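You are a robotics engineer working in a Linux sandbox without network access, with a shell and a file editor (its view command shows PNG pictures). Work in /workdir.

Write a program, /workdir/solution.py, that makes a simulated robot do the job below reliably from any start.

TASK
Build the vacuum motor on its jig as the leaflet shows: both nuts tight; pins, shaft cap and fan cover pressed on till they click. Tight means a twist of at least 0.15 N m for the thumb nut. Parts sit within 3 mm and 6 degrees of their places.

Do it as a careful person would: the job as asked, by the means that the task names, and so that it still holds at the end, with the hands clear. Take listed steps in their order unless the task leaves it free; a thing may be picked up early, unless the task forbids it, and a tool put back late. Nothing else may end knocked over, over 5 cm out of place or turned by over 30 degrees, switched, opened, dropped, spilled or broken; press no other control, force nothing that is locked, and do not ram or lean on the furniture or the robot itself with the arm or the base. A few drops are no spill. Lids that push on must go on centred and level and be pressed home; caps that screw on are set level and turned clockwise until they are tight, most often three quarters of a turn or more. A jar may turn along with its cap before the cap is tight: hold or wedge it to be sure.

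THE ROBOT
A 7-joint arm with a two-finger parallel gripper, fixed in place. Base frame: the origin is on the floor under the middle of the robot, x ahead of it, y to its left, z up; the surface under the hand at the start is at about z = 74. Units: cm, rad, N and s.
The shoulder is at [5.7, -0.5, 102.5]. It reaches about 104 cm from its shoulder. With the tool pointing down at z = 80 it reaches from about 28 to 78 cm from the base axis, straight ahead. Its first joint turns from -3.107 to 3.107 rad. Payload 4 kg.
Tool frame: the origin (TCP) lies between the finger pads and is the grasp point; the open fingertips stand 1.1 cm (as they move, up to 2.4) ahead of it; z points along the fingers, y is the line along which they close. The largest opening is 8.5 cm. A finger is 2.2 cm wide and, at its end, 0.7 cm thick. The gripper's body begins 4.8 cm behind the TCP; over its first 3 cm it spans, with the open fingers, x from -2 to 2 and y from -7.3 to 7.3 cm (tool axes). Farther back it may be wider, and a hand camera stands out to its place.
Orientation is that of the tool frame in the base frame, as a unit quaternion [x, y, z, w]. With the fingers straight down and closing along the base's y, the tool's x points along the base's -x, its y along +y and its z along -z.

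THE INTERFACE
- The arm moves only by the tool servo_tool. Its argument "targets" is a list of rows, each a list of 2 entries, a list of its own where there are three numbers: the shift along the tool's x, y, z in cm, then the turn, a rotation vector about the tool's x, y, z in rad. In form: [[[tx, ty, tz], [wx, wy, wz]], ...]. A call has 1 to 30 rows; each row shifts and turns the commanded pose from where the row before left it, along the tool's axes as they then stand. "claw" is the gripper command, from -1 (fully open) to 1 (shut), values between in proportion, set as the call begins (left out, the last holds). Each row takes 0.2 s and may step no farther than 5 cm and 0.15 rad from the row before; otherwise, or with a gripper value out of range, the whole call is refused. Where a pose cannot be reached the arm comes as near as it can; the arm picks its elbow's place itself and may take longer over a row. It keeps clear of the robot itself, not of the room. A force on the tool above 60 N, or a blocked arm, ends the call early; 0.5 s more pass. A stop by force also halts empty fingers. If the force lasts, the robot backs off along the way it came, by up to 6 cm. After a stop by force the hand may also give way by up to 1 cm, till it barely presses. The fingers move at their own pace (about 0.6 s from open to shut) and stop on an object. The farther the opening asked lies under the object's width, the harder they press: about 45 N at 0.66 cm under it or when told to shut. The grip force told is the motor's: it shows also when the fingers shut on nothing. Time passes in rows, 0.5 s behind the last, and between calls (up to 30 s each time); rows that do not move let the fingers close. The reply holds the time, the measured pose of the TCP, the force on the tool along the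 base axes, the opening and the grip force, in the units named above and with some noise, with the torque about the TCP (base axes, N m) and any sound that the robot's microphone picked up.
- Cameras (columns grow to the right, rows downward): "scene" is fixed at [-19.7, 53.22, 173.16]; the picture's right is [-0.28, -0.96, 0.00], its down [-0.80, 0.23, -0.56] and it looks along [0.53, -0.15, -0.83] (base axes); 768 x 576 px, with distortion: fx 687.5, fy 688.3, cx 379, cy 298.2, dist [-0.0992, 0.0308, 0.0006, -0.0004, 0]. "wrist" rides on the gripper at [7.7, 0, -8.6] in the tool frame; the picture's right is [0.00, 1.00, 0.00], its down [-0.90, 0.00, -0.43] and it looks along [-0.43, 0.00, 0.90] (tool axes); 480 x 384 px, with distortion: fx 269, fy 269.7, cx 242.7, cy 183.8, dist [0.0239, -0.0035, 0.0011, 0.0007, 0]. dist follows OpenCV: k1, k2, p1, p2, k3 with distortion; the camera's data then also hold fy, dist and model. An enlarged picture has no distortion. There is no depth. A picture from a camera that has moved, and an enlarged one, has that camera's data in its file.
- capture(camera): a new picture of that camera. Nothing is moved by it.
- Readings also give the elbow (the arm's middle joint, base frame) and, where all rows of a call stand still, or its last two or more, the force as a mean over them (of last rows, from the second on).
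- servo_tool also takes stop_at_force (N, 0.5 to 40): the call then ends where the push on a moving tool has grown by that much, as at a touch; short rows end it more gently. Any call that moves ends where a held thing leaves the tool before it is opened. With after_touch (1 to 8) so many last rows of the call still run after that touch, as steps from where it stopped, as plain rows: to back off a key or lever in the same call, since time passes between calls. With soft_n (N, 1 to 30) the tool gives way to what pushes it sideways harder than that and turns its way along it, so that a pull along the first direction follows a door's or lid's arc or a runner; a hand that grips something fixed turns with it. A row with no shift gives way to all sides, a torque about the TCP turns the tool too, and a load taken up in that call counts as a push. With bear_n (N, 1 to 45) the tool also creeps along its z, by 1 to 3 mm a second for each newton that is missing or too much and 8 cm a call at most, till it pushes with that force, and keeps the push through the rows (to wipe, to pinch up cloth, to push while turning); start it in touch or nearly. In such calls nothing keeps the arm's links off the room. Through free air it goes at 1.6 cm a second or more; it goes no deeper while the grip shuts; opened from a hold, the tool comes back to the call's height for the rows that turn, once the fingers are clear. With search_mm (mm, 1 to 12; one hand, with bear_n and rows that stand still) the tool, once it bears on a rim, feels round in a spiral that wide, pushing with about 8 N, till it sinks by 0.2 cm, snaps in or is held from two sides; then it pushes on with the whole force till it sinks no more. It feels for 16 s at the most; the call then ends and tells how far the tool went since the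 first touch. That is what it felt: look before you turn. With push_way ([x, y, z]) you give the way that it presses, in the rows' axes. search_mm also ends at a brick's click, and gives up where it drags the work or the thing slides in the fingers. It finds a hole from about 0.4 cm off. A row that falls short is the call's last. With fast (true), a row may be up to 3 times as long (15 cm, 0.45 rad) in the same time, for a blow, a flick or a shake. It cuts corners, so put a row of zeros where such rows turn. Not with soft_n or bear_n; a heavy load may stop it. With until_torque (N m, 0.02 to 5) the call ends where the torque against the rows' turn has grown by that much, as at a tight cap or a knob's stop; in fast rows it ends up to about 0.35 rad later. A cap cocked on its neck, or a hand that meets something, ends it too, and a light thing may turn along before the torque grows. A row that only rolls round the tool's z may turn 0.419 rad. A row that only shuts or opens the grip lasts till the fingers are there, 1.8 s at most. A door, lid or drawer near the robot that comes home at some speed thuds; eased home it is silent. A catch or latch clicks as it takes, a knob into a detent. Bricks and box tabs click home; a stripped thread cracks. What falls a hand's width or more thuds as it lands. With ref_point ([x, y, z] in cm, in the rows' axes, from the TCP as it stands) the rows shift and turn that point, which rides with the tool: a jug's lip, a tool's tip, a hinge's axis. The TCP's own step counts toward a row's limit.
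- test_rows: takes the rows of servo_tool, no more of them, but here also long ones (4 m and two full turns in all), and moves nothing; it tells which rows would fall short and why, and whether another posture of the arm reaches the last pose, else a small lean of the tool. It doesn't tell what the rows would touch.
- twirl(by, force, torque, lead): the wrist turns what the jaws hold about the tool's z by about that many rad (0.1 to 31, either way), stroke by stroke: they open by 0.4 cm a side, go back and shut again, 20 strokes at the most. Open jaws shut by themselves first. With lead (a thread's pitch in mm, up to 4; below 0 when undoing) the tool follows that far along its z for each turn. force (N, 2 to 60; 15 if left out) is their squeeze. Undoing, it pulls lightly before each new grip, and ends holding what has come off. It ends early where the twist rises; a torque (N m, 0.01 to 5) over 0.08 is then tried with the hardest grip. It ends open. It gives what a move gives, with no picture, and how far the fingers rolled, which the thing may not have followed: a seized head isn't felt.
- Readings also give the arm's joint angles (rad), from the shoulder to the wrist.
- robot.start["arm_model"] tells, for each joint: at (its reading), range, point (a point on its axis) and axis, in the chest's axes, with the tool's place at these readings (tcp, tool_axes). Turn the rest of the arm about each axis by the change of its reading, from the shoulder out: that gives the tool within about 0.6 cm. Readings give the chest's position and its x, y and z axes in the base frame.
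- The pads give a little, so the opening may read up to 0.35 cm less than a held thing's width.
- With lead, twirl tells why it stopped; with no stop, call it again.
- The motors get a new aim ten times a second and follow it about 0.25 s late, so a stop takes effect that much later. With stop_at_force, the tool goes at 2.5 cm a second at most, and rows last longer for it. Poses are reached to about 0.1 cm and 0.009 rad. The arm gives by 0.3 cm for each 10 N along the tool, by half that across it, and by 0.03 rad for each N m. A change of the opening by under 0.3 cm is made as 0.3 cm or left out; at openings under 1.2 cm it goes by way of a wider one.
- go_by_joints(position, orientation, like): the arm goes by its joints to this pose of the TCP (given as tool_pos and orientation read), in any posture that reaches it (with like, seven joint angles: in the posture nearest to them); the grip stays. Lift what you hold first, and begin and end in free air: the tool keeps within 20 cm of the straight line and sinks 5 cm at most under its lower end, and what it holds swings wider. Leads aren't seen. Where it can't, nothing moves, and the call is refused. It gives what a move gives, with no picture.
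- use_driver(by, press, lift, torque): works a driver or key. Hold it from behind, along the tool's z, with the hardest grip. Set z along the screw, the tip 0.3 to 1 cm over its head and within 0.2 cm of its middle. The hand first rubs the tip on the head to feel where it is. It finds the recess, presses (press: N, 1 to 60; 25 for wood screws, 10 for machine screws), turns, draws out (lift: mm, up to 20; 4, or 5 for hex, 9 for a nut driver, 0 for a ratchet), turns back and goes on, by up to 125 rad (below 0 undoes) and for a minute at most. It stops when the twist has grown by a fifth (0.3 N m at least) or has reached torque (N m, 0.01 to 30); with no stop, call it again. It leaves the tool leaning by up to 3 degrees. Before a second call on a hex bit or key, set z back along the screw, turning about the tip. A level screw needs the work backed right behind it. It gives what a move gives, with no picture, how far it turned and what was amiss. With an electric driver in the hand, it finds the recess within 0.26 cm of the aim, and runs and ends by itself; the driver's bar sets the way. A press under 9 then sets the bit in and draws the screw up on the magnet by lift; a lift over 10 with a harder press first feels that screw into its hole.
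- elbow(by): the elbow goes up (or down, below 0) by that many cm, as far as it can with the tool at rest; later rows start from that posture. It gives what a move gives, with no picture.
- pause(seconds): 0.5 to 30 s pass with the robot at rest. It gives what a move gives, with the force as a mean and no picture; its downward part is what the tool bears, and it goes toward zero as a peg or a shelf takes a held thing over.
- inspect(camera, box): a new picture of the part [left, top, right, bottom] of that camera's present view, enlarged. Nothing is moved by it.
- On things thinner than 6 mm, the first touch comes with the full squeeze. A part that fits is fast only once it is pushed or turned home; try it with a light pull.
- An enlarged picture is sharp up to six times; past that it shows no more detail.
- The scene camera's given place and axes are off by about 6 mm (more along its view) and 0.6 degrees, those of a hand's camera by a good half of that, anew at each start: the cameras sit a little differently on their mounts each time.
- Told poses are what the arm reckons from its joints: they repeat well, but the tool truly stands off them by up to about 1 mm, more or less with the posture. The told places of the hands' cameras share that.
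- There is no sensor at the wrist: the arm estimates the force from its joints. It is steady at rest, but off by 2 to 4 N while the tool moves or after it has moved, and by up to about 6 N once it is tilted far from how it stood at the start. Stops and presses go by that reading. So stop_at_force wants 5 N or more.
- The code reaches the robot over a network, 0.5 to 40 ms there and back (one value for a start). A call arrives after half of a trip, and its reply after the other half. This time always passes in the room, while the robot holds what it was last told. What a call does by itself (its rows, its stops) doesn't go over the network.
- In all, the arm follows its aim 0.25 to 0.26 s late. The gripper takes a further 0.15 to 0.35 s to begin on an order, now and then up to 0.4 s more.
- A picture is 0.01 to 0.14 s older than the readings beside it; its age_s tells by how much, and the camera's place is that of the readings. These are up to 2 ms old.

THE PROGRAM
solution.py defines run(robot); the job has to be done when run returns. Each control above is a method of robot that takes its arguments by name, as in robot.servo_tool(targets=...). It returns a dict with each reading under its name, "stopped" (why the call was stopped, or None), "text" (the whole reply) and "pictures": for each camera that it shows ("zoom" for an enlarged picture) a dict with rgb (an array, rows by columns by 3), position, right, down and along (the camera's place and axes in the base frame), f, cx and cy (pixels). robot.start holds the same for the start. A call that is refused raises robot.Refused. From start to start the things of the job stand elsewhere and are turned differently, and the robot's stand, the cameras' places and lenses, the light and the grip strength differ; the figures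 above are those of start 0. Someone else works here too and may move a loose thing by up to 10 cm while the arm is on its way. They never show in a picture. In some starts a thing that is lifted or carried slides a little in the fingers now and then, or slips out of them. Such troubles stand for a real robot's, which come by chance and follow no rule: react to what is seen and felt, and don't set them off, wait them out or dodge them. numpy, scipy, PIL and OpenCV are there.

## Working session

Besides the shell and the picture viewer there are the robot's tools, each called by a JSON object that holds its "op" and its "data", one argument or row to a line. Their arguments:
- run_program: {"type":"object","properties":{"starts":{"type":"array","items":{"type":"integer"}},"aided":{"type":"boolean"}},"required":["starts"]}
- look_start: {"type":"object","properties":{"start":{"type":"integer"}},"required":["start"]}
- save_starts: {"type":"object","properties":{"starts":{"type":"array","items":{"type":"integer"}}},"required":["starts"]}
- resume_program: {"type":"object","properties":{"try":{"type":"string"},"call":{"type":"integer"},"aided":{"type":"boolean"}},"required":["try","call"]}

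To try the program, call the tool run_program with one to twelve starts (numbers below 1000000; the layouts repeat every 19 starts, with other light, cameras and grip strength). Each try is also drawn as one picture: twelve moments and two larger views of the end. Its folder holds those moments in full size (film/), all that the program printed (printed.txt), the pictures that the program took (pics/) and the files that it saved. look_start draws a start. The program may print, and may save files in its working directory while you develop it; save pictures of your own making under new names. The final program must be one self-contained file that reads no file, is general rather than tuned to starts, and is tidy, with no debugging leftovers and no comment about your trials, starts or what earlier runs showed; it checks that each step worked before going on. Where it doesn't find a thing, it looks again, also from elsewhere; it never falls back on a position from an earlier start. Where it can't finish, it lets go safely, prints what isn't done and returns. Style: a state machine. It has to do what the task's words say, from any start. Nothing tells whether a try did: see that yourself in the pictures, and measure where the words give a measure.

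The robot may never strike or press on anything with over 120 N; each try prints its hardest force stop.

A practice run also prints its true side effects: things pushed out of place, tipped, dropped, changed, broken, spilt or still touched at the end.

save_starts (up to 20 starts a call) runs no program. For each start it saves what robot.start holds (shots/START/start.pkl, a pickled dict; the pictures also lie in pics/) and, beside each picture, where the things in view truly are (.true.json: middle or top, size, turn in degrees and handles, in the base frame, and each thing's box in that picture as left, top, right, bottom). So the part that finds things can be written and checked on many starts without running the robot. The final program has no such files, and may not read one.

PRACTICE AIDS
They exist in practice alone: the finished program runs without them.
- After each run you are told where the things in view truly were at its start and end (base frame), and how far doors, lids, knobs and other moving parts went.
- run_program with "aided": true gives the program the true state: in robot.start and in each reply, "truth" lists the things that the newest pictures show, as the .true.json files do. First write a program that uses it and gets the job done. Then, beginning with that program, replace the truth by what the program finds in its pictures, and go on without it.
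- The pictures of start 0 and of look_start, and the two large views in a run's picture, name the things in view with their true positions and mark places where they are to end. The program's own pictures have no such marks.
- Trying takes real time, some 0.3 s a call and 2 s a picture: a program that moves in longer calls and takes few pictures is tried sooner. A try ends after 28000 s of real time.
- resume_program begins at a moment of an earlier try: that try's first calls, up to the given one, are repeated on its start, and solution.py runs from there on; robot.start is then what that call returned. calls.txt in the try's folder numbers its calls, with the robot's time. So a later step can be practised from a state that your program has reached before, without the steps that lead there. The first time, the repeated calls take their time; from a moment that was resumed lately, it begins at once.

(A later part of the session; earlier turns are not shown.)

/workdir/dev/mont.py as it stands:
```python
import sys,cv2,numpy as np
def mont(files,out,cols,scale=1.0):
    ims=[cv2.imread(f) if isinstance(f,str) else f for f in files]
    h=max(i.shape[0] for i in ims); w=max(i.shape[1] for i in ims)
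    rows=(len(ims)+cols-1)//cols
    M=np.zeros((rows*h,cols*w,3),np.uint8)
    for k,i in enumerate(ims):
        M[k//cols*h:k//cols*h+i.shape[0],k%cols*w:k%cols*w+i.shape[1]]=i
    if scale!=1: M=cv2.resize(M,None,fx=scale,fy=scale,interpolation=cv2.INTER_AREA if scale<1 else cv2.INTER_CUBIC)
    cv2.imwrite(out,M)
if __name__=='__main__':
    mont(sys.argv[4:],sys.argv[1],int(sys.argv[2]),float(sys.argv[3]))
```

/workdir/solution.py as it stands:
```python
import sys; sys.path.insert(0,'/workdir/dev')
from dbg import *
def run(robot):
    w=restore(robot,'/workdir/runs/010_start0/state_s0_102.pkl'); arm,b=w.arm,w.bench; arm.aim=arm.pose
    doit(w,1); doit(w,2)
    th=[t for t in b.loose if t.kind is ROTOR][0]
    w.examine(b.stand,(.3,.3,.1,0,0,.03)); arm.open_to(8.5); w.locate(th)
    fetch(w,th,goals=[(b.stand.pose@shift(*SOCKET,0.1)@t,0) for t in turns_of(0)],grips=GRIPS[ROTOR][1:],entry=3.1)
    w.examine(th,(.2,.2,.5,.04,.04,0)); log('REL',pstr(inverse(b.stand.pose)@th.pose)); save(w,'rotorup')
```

{"op": "resume_program", "data": {
  "try": "010_start0",
  "call": 102,
  "aided": true
}}

```text
start 0: the program ran to its end; ended at 297 s after 71 calls; force stops 0; side effects: none; picture: runs/012_start0/film.png
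truly, at the start (base frame, cm): end frame middle [25.2, 42.9, 79.8], turned -14.0 degrees; wound stator middle [13.8, 56.0, 76.3], turned -139.0 degrees; wound rotor middle [55.9, 0.4, 76.0], turned -8.0 degrees; fan bracket middle [23.2, 70.0, 75.5], turned -80.0 degrees; shaft spacer middle [35.6, 48.5, 74.5], turned -54.0 degrees; fan impeller middle [40.8, 56.9, 75.0], turned -44.0 degrees; flanged collar middle [48.6, 22.7, 74.5], turned -15.0 degrees; inlet seal middle [54.6, 43.1, 74.5], turned 122.0 degrees; motor bearing middle [35.4, 21.6, 74.4], turned 52.0 degrees; brush holder middle [29.1, 31.4, 74.7], turned 56.0 degrees; motor bearing middle [67.5, -3.2, 74.4], turned 170.0 degrees; brush holder middle [48.9, 46.7, 74.7], turned -140.0 degrees; shaft cap middle [62.3, 38.0, 74.7], turned 169.0 degrees; fan cover middle [80.7, 10.7, 76.7], turned -14.0 degrees; lock pin middle [67.4, 5.3, 74.6], turned -108.0 degrees; lock pin middle [54.7, 48.3, 74.6], turned 79.0 degrees
truly, at the end (base frame, cm): end frame middle [46.3, 35.0, 81.2], turned -45.0 degrees; wound stator middle [46.2, 35.0, 82.1], turned 135.0 degrees; wound rotor middle [63.8, 15.4, 81.3], turned 106.0 degrees; fan bracket middle [23.2, 70.0, 75.5], turned -80.0 degrees; shaft spacer middle [35.6, 48.5, 74.5], turned -54.0 degrees; fan impeller middle [40.8, 56.9, 75.0], turned -44.0 degrees; flanged collar middle [48.6, 22.7, 74.5], turned -15.0 degrees; inlet seal middle [54.6, 43.1, 74.5], turned 122.0 degrees; motor bearing middle [46.3, 35.0, 77.2], turned 22.0 degrees; brush holder middle [29.1, 31.4, 74.7], turned 56.0 degrees; motor bearing middle [67.5, -3.2, 74.4], turned 170.0 degrees; brush holder middle [48.9, 46.7, 74.7], turned -140.0 degrees; shaft cap middle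 [62.3, 38.0, 74.7], turned 169.0 degrees; fan cover middle [80.7, 10.7, 76.7], turned -14.0 degrees; lock pin middle [67.4, 5.3, 74.6], turned -108.0 degrees; lock pin middle [54.7, 48.3, 74.6], turned 79.0 degrees
```

```bash
cd /workdir; cat > dev/lg.sh <<'E'
#!/bin/bash
# compact log of a run
f=$(ls -d /workdir/runs/${1}* | tail -1)/log.txt
sed -E "s/ q +\{'mean force[^}]*\}//; s/ q +$//; s/stopped in row ([0-9]+): the force on the tool changed.*/TOUCH row \1/; s/\{'stop_at_force': ([0-9]+)\}/saf\1/; s/ t [0-9.]+ / /; s/ +/ /g" $f | cut -c1-${2:-220}
E
chmod +x dev/lg.sh; dev/lg.sh 012 | grep -v -E "^#[0-9]+ servo [0-9]+ \["
```

```text
=== STEP lower bearing
#103 servo 1 {'claw': -1.0} [46.89, 22.51, 94.4] F [-1.1, 1.6, -2.5] o 8.52
FIT f0105_01 bearing step [-0.008 -0.046 0.002 -0. 0. 0. ] borne 0.84 [35.412 21.647 73.969] yaw 0.0 tilt 0.0
#107 servo 1 {'claw': 0.19} [36.28, 21.52, 80.75] F [0.2, 3.0, -0.5] o 3.48
FIT f0108_02 bearing step [-0.037 -0.007 0.002 0. 0. 0. ] borne 0.83 [35.375 21.64 73.971] yaw 0.0 tilt 0.0
#109 servo 2 saf15 [36.25, 21.4, 78.19] F [0.7, 0.7, -1.2] o 3.48
#110 servo 4 saf12 [36.24, 21.41, 76.77] F [0.3, 1.3, -1.3] o 3.48
#111 servo 1 {'claw': 1.0} [36.25, 21.41, 76.81] F [0.0, 2.1, -0.8] o 2.56
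FIT f0113_03 bearing step [-0.041 0.015 0.02 -0. 0.021 0.003] borne 0.52 [35.365 21.701 76.944] yaw -0.2 tilt 1.2
SAVED held1 113
FIT f0115_04 bearing step [ 0.019 0.001 -0.022 -0.001 -0.013 0.003] borne 0.78 [46.373 35.099 78.916] yaw -30.0 tilt 0.6
#118 servo 3 saf10 [47.06, 34.41, 79.64] F [-0.6, 1.3, -0.5] o 2.56
HEIGHT 0.5801863281642847
#119 servo 1 {'claw': 0.3} [47.08, 34.38, 79.61] F [-1.0, 1.7, -1.7] o 2.79
FIT f0125_05 bearing step [0.084 0.034 0.619 0.003 0.001 0. ] borne 0.91 [46.48 35.074 76.883] yaw -29.9 tilt 0.2
REL [0.055 0.072 0.619] yaw 0.0 tilt 0.2
SAVED s1 125
=== STEP stator
#126 servo 1 {'claw': -1.0} [46.8, 25.71, 83.36] F [0.4, 0.8, -2.2] o 8.52
FIT f0128_06 stator step [-0.002 -0.039 -0.002 0. 0. -0. ] borne 0.69 [13.89 55.991 73.954] yaw 41.2 tilt 0.0
#130 servo 1 {'claw': -0.6} [13.93, 55.92, 80.81] F [-0.3, 0.5, -0.9] o 6.84
FIT f0131_07 stator step [-0.007 -0.009 0.003 -0. -0. 0.001] borne 0.63 [13.883 55.981 73.957] yaw 41.3 tilt 0.0
#132 servo 2 saf15 [13.88, 55.94, 78.34] F [-0.1, 0.8, -1.0] o 6.84
#133 servo 5 saf12 [13.86, 56.0, 76.8] F [-0.1, 1.1, -0.2] o 6.84
#134 servo 1 {'claw': 1.0} [13.78, 56.01, 76.84] F [-2.2, 0.2, 0.0] o 5.88
FIT f0136_08 stator step [ 0.091 0.006 -0.113 0.001 -0.001 0.002] borne 0.82 [13.912 56.048 76.956] yaw 41.2 tilt 0.2
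SAVED held2 136
FIT f0138_09 stator step [-0.034 -0.001 0.02 0. 0.014 0. ] borne 0.84 [46.361 34.937 88.213] yaw -44.9 tilt 1.1
#141 servo 26 saf10 [46.26, 35.0, 82.65] F [1.1, -1.5, 1.9] o 5.88
HEIGHT -0.052235419603219715
#142 servo 1 {'claw': -0.48} [46.26, 35.01, 82.66] F [1.3, 0.1, -1.4] o 6.28
FIT f0147_10 stator step [-0.076 -0.032 -0.095 0.003 -0.012 -0.008] borne 0.68 [46.347 35.015 79.769] yaw -45.3 tilt 0.8
REL [-0.016 -0.051 -0.095] yaw -0.4 tilt 0.7
SAVED s2 147
FIT f0151_11 stand step [-0.016 -0.013 0.024 -0. -0. 0.001] borne 0.81 [60.51 18.768 74.023] yaw -44.9 tilt 0.0
#152 servo 1 {'claw': -1.0} [56.39, 7.13, 88.58] F [-1.4, 1.9, -2.0] o 8.48
FIT f0154_12 rotor step [ 0.063 -0.061 0.003 0. -0. 0.003] borne 0.48 [56.904 7.184 75.945] yaw 82.0 tilt 90.0
=== FETCH rotor
#156 servo 1 {'claw': -0.16} [55.95, 0.47, 80.71] F [-1.6, 1.3, -0.8] o 4.97
FIT f0157_13 rotor step [-0.033 0.057 0.002 0. -0. 0. ] borne 0.72 [56.87 7.241 75.947] yaw 82.7 tilt 90.0
#158 servo 2 saf15 [55.93, 0.46, 78.2] F [-0.3, 1.9, -0.8] o 4.97
#159 servo 4 saf12 [55.9, 0.46, 76.73] F [-2.2, 2.1, -1.0] o 4.97
#160 servo 1 {'claw': 1.0} [55.92, 0.45, 76.75] F [-2.3, 1.8, -0.6] o 3.93
FIT f0162_14 rotor step [-0.032 0.004 -0.051 -0.003 -0.011 0.001] borne 0.33 [56.87 7.184 79.097] yaw 103.1 tilt 90.6
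FIT f0164_15 rotor step [ 0.026 -0. 0.096 -0. 0.018 0.001] borne 0.56 [64.001 15.54 79.046] yaw 15.1 tilt 1.1
#167 servo 14 saf10 [62.96, 15.23, 81.25] F [0.1, 1.7, -4.6] o 3.93 q [0.1, 0.8, -0.2, 2.1, -0.2, -0.5, 0.3] TOUCH row 14
HEIGHT 0.2519834390238316
#168 servo 1 {'claw': -0.05} [62.98, 15.24, 81.27] F [0.7, 1.9, -2.2] o 4.49
FIT f0173_16 rotor step [-0.036 -0.013 0.305 0.001 0. -0. ] borne 0.62 [63.805 15.438 74.428] yaw 15.1 tilt 0.1
REL [ 4.684 -0.03 0.405] yaw 60.0 tilt 0.1
SAVED rotorup 173
```

```bash
cd /workdir/runs/012_start0/fits; python3 - <<'E'
import cv2,numpy as np,sys
sys.path.insert(0,'/workdir/dev')
from mont import mont
a=cv2.imread('f0125_05.png'); 
mont([cv2.imread('f0113_03.png'),cv2.imread('f0115_04.png'),cv2.imread('f0162_14.png'),a[:,:480],a[:,480:],cv2.imread('f0147_10.png')[:,:480]],'/tmp/v/a.png',3)
E
```

```text
(no output)
```

View /tmp/v/a.png

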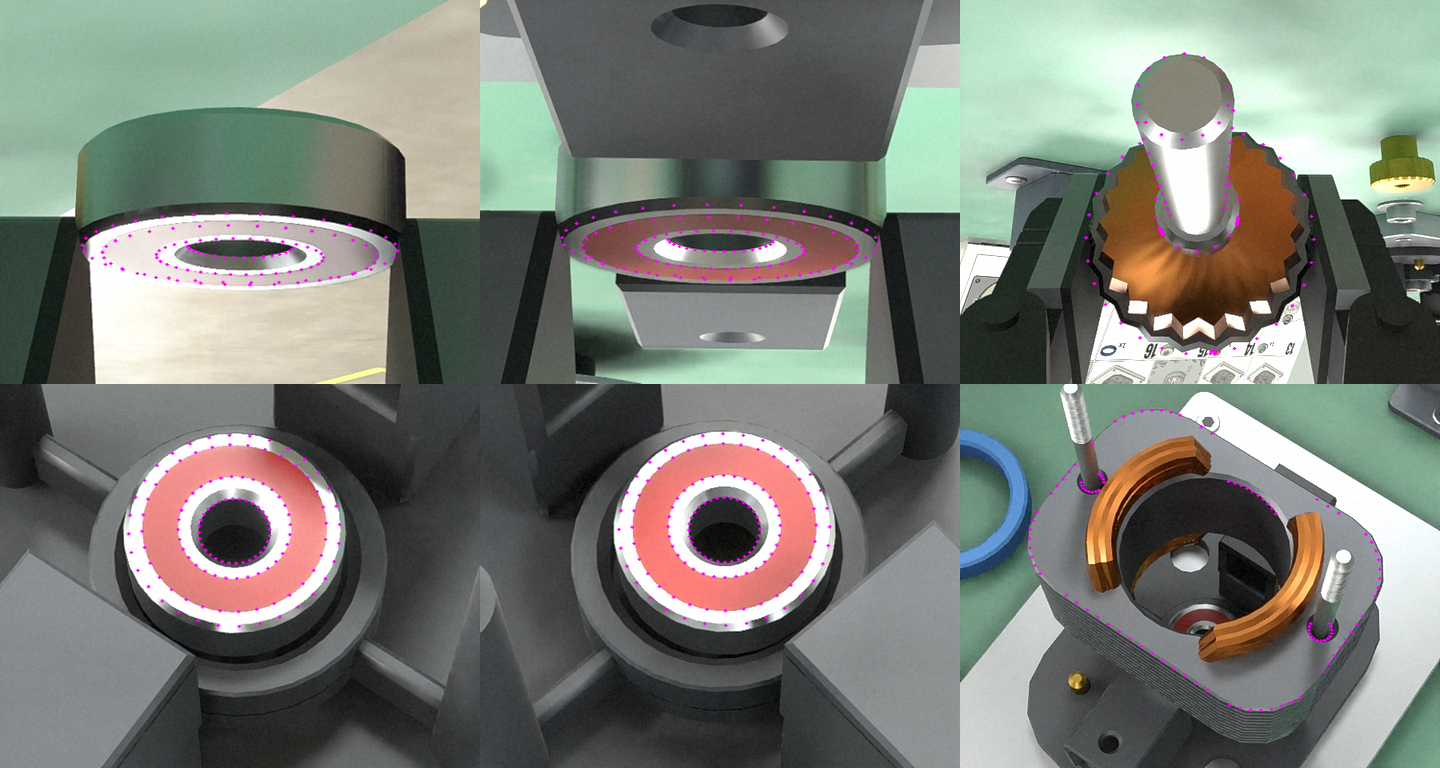

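```bash
cd /workdir; wc -l dev/*.py solution.py
```

```text
    35 dev/calib0.py
    83 dev/dbg.py
     4 dev/fake.py
    18 dev/leaf.py
    91 dev/m1_geometry.py
    94 dev/m2_shapes.py
   187 dev/m3_parts.py
   225 dev/m4_vision.py
   131 dev/m5_finder.py
   116 dev/m6_hand.py
   111 dev/m7_arm.py
   176 dev/m8_bench.py
   155 dev/m9_plan.py
   116 dev/ma_build.py
    37 dev/meas.py
    61 dev/meas2.py
    24 dev/meas3.py
    20 dev/meas4.py
    12 dev/mont.py
    53 dev/old_vision.py
    20 dev/sv.py
    15 dev/tf.py
    22 dev/tp.py
    24 dev/util.py
    36 dev/x0.py
    36 dev/x1.py
     9 solution.py
  1911 total
```

```bash
cd /workdir/dev; cat m1_geometry.py m2_shapes.py m3_parts.py
```

```text
"""Builds the vacuum motor on its jig, step by step as the leaflet shows.

Units are cm, rad and N. A pose is a 4 x 4 matrix; unless a name says otherwise it is in the base frame.
"""
from functools import cached_property, lru_cache

import cv2
import numpy as np
from scipy import ndimage
from scipy.spatial.transform import Rotation

X, Y, Z = np.eye(3)


class Trouble(Exception):
    """A step did not go as it should; it may be tried again."""


# ---------------------------------------------------------------- poses

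def turn(vector):
    return Rotation.from_rotvec(vector).as_matrix()


def pose(position=(0, 0, 0), axes=None):
    T = np.eye(4)
    T[:3, 3] = position
    if axes is not None:
        T[:3, :3] = axes
    return T


def shift(x=0.0, y=0.0, z=0.0):
    return pose((x, y, z))


def spin(axis, angle):
    return pose(axes=turn(np.asarray(axis, float) * angle))


def inverse(T):
    return pose(-T[:3, :3].T @ T[:3, 3], T[:3, :3].T)


def carry(T, points):
    return np.asarray(points, float) @ T[:3, :3].T + T[:3, 3]


def nudge(step):
    """The pose made of a shift (the first three numbers) and a rotation vector (the last three)."""
    return pose(step[:3], turn(step[3:]))


def step_of(T):
    return np.concatenate([T[:3, 3], Rotation.from_matrix(T[:3, :3]).as_rotvec()])


def unit(vector):
    return np.asarray(vector, float) / max(np.linalg.norm(vector), 1e-9)


def wrap(angle, period=2 * np.pi):
    return (angle + period / 2) % period - period / 2


def heading(vector):
    return np.arctan2(vector[1], vector[0])


def level(angle):
    return np.array([np.cos(angle), np.sin(angle), 0.0])


def between(a, b):
    """The least rotation that takes direction a to direction b."""
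    axis = np.cross(a, b)
    return turn(unit(axis) * np.arctan2(np.linalg.norm(axis), np.dot(a, b)))


def angle_between(a, b):
    return np.arctan2(np.linalg.norm(np.cross(a, b)), np.dot(a, b))


def apart(A, B):
    return np.linalg.norm(A[:3, 3] - B[:3, 3])


def hand_axes(yaw, pitch=0.0):
    """Fingers down with the camera toward yaw, then pitched so that they point toward the camera's side."""
    x = level(yaw)
    return np.column_stack([x, np.cross(-Z, x), -Z]) @ turn(Y * pitch)
from m1_geometry import *


# ---------------------------------------------------------------- shapes

class Round:
    """A cylinder, tube or cone along z. With top_radius the radius runs from radius at low to that at high."""

    def __init__(self, radius, low, high, colour=None, bore=0.0, at=(0.0, 0.0), top_radius=None):
        self.radius, self.low, self.high, self.colour, self.bore, self.at = radius, low, high, colour, bore, at
        self.slope = 0.0 if top_radius is None else (top_radius - radius) / (high - low)

    def distance(self, points):
        r = np.hypot(points[..., 0] - self.at[0], points[..., 1] - self.at[1])
        z = points[..., 2]
        side = (r - self.radius - self.slope * (z - self.low)) / np.hypot(1.0, self.slope)
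        if self.bore:
            side = np.maximum(side, self.bore - r)
        return corner_distance(side, np.maximum(self.low - z, z - self.high))

    def skin(self):
        """Points spread over its outside."""
        heights = np.linspace(self.low, self.high, 2 + int((self.high - self.low) / 0.8))
        rings = [(self.radius + self.slope * (z - self.low), z) for z in heights]
        rings += [(r, z) for radius, z in (rings[0], rings[-1]) for r in np.arange(self.bore + 0.01, radius, 1.0)]
        return np.vstack([circle(r, z, self.at, 4 * int(3 + 1.5 * r))[:, :3] for r, z in rings])


class Box:
    """A box between the given limits, with its upright corners rounded."""

    def __init__(self, xs, ys, zs, colour=None, corner=0.0):
        limits = np.sort(np.array([xs, ys, zs], float), axis=1)
        self.middle, self.half = limits.mean(1), (limits[:, 1] - limits[:, 0]) / 2
        self.colour, self.corner = colour, corner

    def distance(self, points):
        over = np.abs(points - self.middle) - self.half
        side = corner_distance(over[..., 0] + self.corner, over[..., 1] + self.corner) - self.corner
        return corner_distance(side, over[..., 2])

    def skin(self, spacing=0.8):
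        """Points spread over its outside."""
        grid = np.stack(np.meshgrid(*[np.linspace(-1, 1, 2 + int(2 * h / spacing)) for h in self.half]), -1)
        points = grid[np.abs(grid).max(-1) == 1] * self.half
        core = np.clip(points[:, :2], self.corner - self.half[:2], self.half[:2] - self.corner)
        out = points[:, :2] - core
        points[:, :2] = core + out * np.minimum(1, self.corner / (np.linalg.norm(out, axis=1)[:, None] + 1e-9))
        return self.middle + points


def corner_distance(a, b):
    return np.hypot(np.maximum(a, 0), np.maximum(b, 0)) + np.minimum(np.maximum(a, b), 0)


def distance_to(solids, points):
    """Signed distance from each point to the nearest of the solids."""
    return np.min([solid.distance(points) for solid in solids], axis=0)


def circle(radius, z, at=(0.0, 0.0), count=None, arc=(0.0, 2 * np.pi)):
    """Edge samples, one to a row: a point and the edge's direction there."""
    count = count or int(np.clip(radius * 16, 20, 64))
    a = arc[0] + np.arange(count) / count * (arc[1] - arc[0])
    c, s = np.cos(a), np.sin(a)
    return np.column_stack([at[0] + radius * c, at[1] + radius * s, np.full(count, z), -s, c, np.zeros(count)])


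def line(start, end, count=None):
    start, end = np.array(start, float), np.array(end, float)
    count = count or int(np.clip(np.linalg.norm(end - start) * 4, 5, 24))
    along = ((np.arange(count) + 0.5) / count)[:, None]
    return np.hstack([start + along * (end - start), np.tile(unit(end - start), (count, 1))])


def rectangle(xs, ys, z, corner=0.0):
    """The straight parts of a level rectangle's sides."""
    (x0, x1), (y0, y1) = sorted(xs), sorted(ys)
    return np.vstack([line((x0 + corner, y, z), (x1 - corner, y, z)) for y in (y0, y1)]
                     + [line((x, y0 + corner, z), (x, y1 - corner, z)) for x in (x0, x1)])


def both_ways(edges):
    """The edges and their copy half a turn round z."""
    edges = np.vstack(edges)
    return np.vstack([edges, edges * [-1, -1, 1, -1, -1, 1]])


def flanks(cylinder, eye):
    """The two straight outlines of a cylinder as it is seen from eye."""
    offset = eye[:2] - cylinder.at
    half = np.arccos(min(1.0, cylinder.radius / max(np.linalg.norm(offset), 1e-6)))
    sides = [np.append(cylinder.at, 0) + cylinder.radius * level(heading(offset) + s * half) for s in (-1, 1)]
    return np.vstack([line(p + Z * cylinder.low, p + Z * cylinder.high, 10) for p in sides])
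from m2_shapes import *


# ---------------------------------------------------------------- the things on the bench

UPRIGHT, LYING, INVERTED = np.eye(4), spin(Y, np.pi / 2), spin(Y, np.pi)


class Kind:
    """A thing's shape, with its origin on its axis at its foot as the leaflet shows it.

    solids: what it is made of. paint: colour patches on it. edges: what a picture shows of it.
    barrels: its cylinders whose straight outlines show. period: the turn about z after which it looks the same
    (0 for a round thing). rests: the ways in which it may lie, the usual one first.
    """

    def __init__(self, name, solids, edges, paint=(), barrels=(), period=0.0, rests=(UPRIGHT,)):
        self.name, self.solids, self.paint, self.period = name, list(solids), list(paint), period
        self.edges = np.vstack(edges)
        self.barrels = [self.solids[k] for k in barrels]
        self.skin = np.vstack([solid.skin() for solid in self.solids])
        self.middle = (self.skin.min(0) + self.skin.max(0)) / 2
        self.radius = np.linalg.norm(self.skin - self.middle, axis=1).max()
        self.height = self.skin[:, 2].max()
        self.rests = [self.settled(rest) for rest in rests]

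    def settled(self, rest):
        """The rest's pose over a floor at z = 0, with the thing's middle above the origin."""
        x, y, _ = carry(rest, self.middle)
        return shift(-x, -y, -carry(rest, self.skin)[:, 2].min()) @ rest

    def outline(self, eye):
        return np.vstack([self.edges] + [flanks(barrel, eye) for barrel in self.barrels])


class Thing:
    """One thing of a kind, where it was last seen or put."""

    def __init__(self, kind, place):
        self.kind, self.pose = kind, place

    @property
    def middle(self):
        return carry(self.pose, self.kind.middle)

    @property
    def skin(self):
        return carry(self.pose, self.kind.skin)

    def distance(self, points):
        return distance_to(self.kind.solids, carry(inverse(self.pose), points))


def hole(radius, z, at=(0.0, 0.0)):
    return Round(radius, z - 0.1, z + 0.01, "dark", at=at)


PLATE_TOP = 1.4
JIG_PIN = np.array([3.1, -2.9])
ROD = np.array([0.0, 3.5])
PIN_HOLE = np.array([4.7, 0.0])
SCREWS = [(a * 7.8, b * 5.3) for a in (-1, 1) for b in (-1, 1)]
VENTS = [4.7 * level(a)[:2] for a in np.radians([-45, -15, 15, 45])]
SOCKET = np.array([4.71, 0.0])
SIDES = (-1, 1)

JIG = Kind(
    "jig",
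    [Box((-9, 9), (-6.5, 6.5), (0, PLATE_TOP), "pale", 0.6)]
    + [Round(0.28, PLATE_TOP, 2.6, at=s * JIG_PIN) for s in SIDES],
    [rectangle((-8.98, 8.98), (-6.48, 6.48), 1.34, 1.0)] + [circle(0.2, PLATE_TOP, at, 12) for at in SCREWS],
    barrels=(1, 2), period=np.pi)

STAND = Kind(
    "stand",
    [Box((-7, 7), (-2.2, 2.2), (0, 3.15), "dim", 0.3), Box((-8, 8), (-2.2, 2.2), (0, 0.3), None, 0.3)],
    [rectangle((-7, 7), (-2.19, 2.19), 3.15, 0.4), circle(1.25, 3.13, SOCKET, 40),
     circle(0.22, 3.13, (-5.6, 0), 14), circle(0.22, 3.13, (-1.2, 0), 14)],
    paint=[hole(1.2, 3.15, SOCKET)], period=2 * np.pi)

LEAFLET = Kind(
    "leaflet",
    [Box((-21.1, 21.1), (0, 30), (-0.2, 0), "pale")],
    [rectangle((-21.1, 21.1), (0, 30), 0)] + [line((-20, y, 0), (20, y, 0)) for y in (0.8, 9.5, 18.3, 27.0)],
    period=2 * np.pi, rests=(spin(X, np.radians(60)),))

FRAME = Kind(
    "end frame",
    [Round(0.24, 5.2, 11.6, at=s * ROD) for s in SIDES] + [Round(0.5, 0.6, 5.2, at=s * ROD) for s in SIDES]
    + [Box((s * 2.2, s * 5.5), (-1.04, 1.04), (0, 4.16), "dim") for s in SIDES]
    + [Box((-5.68, 5.68), (-4.58, 4.58), (0, 0.6), "dim", 2.9), Round(1.75, 0, 1.52, "dim", bore=1.32)],
    [both_ways([line((-2.7, 4.58, 0.6), (2.7, 4.58, 0.6), 12), circle(0.313, 0.6, JIG_PIN),
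                circle(0.675, 0.6, (2.9, 2.7)), rectangle((2.21, 5.51), (-1.04, 1.04), 4.16),
                circle(0.23, 4.16, PIN_HOLE, 12), circle(0.5, 5.2, ROD, 12), circle(0.145, 11.7, ROD, 8)]),
     circle(1.757, 1.52), circle(1.327, 1.52)],
    barrels=(0, 1, 2, 3), period=np.pi)

BEARING = Kind(
    "bearing",
    [Round(1.235, 0, 0.8, "pale", bore=0.41)],
    [circle(radius, z, count=32) for radius, z in ((1.075, 0.81), (0.656, 0.81), (0.417, 0.72), (1.235, 0.76))],
    paint=[Round(1.075, -0.01, 0.81, "red", bore=0.656), Round(0.4, 0.1, 0.7, "dark")])

STATOR = Kind(
    "stator",
    [Box((-2.9, 2.9), (-4.15, 4.15), (0.8, 3.76), "dim", 1.7), Round(2.9, 0, 4.6, bore=2.2, at=(0, 0))],
    [both_ways([line((2.9, -2.3, 3.77), (2.9, 2.3, 3.77), 14), line((-1, 4.15, 3.77), (1, 4.15, 3.77), 8),
                circle(1.7, 3.77, (1.2, 2.45), 8, (0.2, 1.4)), circle(1.7, 3.77, (-1.2, 2.45), 8, (1.75, 2.95)),
                circle(0.286, 3.73, ROD), circle(2.15, 3.73, count=10, arc=(-0.4, 0.4))])],
    paint=[Round(2.1, 3.7, 3.8, "dark")]
    + [Round(0.35, 4.0, 4.62, "warm", at=s * 2.58 * level(a)[:2]) for s in SIDES for a in np.linspace(0.8, 2.34, 9)],
    period=np.pi)

ROTOR = Kind(
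    "rotor",
    [Round(0.4, 0, 1.18, "pale"), Round(1.19, 1.38, 3.33, "warm"), Round(1.98, 4.55, 7.5, "dim"),
     Round(0.6, 8.9, 9.55, "pale"), Round(0.4, 9.55, 13.8, "pale"), Round(0.6, 1.18, 1.38),
     Round(1.1, 3.33, 4.55, "warm", top_radius=1.75), Round(1.8, 7.5, 8.6, "warm", top_radius=1.5),
     Round(1.5, 8.6, 8.9, top_radius=0.7)],
    [circle(0.36, 0, count=14), circle(1.19, 1.42), circle(1.19, 3.33), circle(1.98, 4.55), circle(1.98, 7.5),
     circle(0.6, 9.55, count=14), circle(0.36, 13.83, count=14)],
    barrels=(0, 1, 2, 3, 4), rests=(LYING,))

HOLDER = Kind(
    "brush holder",
    [Box((-2.7, 0.93), (-0.7, 0.7), (0, 1.4), "warm"), Box((0.93, 2.39), (-1, 1), (0, 1.37), "dark", 0.15),
     Box((-3.41, -2.7), (-0.5, 0.5), (0.2, 1.2), "dim")],
    [rectangle((-2.7, 0.935), (-0.7, 0.7), 1.41, 0.1), rectangle((0.935, 2.39), (-0.995, 0.995), 1.37, 0.2),
     rectangle((-3.41, -2.7), (-0.5, 0.5), 1.2, 0.1), circle(0.267, 1.38)],
    paint=[hole(0.3, 1.4)], period=2 * np.pi)

PIN = Kind(
    "lock pin",
    [Round(0.59, 1.5, 2.59, "red"), Round(0.197, 0.15, 1.5, "red"), Round(0.05, 0, 0.15, "red", top_radius=0.197)],
    [circle(0.59, 1.5), circle(0.55, 2.59), circle(0.08, 0, count=8)],
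    barrels=(0, 1), rests=(LYING,))

BRACKET = Kind(
    "fan bracket",
    [Round(6.39, 1.59, 1.78, "dim"), Round(5.91, 1.78, 2.08, "dim", bore=0.69),
     Round(1.77, 2.08, 2.94, "dim", bore=1.32), Box((-2.9, 2.9), (-4.2, 4.2), (0, 1.59), None, 1.7)],
    [circle(6.395, 1.78), circle(1.773, 2.95), circle(1.322, 2.9), circle(0.69, 2.3),
     both_ways([circle(0.272, 2.09, ROD, 14)] + [circle(0.371, 2.09, at, 12) for at in VENTS])],
    paint=[hole(0.65, 2.3)] + [Round(0.37, 2.0, 2.1, "hole", at=s * at) for s in SIDES for at in VENTS],
    period=np.pi)

NUT = Kind(
    "thumb nut",
    [Round(1.07, 0.8, 1.65, "warm", bore=0.27), Round(0.61, 0, 0.8, "warm", bore=0.27)],
    [circle(1.072, 1.64, count=32), circle(0.273, 1.64), circle(0.613, 0)],
    paint=[Round(0.27, 0.05, 1.6, "dark")], barrels=(0, 1))

SPACER = Kind(
    "spacer",
    [Round(0.85, 0, 0.95, "warm", bore=0.42)],
    [circle(0.85, 0.94, count=32), circle(0.425, 0.93), circle(0.85, 0.05)],
    paint=[Round(0.42, 0.1, 0.9, "dark")], barrels=(0,))

IMPELLER = Kind(
    "impeller",
    [Round(5.49, 0, 1.0, "pale", bore=1.53), Round(1.78, 1.0, 2.11, bore=1.53), Round(1.53, 0, 0.25, bore=0.42)],
    [circle(5.49, 1.01), circle(1.533, 2.11, count=40), circle(1.78, 2.11), circle(0.42, 0.22)],
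    paint=[hole(0.42, 0.25)])

COLLAR = Kind(
    "collar",
    [Round(0.74, 0.17, 0.87, "pale", bore=0.42), Round(1.19, 0, 0.17, "pale", bore=0.42)],
    [circle(1.194, 0.16, count=32), circle(0.428, 0.86), circle(0.73, 0.86)],
    paint=[Round(0.42, 0.1, 0.8, "dark")], barrels=(0,))

CAP = Kind(
    "shaft cap",
    [Round(0.7, 0, 1.8, "warm"), Round(0.7, 1.8, 2.0, "warm", top_radius=0.51)],
    [circle(0.698, 0), circle(0.42, 0), circle(0.51, 2.0), circle(0.698, 1.8)],
    barrels=(0,), rests=(LYING,))

COVER = Kind(
    "fan cover",
    [Round(6.3, 0, 3.45, bore=2.0), Round(6.15, 3.45, 4.25, "pale", bore=2.0, top_radius=2.3),
     Round(2.17, 4.2, 5.47, bore=1.98)],
    [circle(6.25, 3.5), circle(1.983, 5.5, count=48), circle(2.17, 5.45)],
    paint=[hole(1.6, 5.0)])

SEAL = Kind(
    "inlet seal",
    [Round(2.89, 0.05, 0.92, "blue", bore=2.24)],
    [circle(2.894, 0.9), circle(2.242, 0.9), circle(2.894, 0.12), circle(2.242, 0.12)])
```

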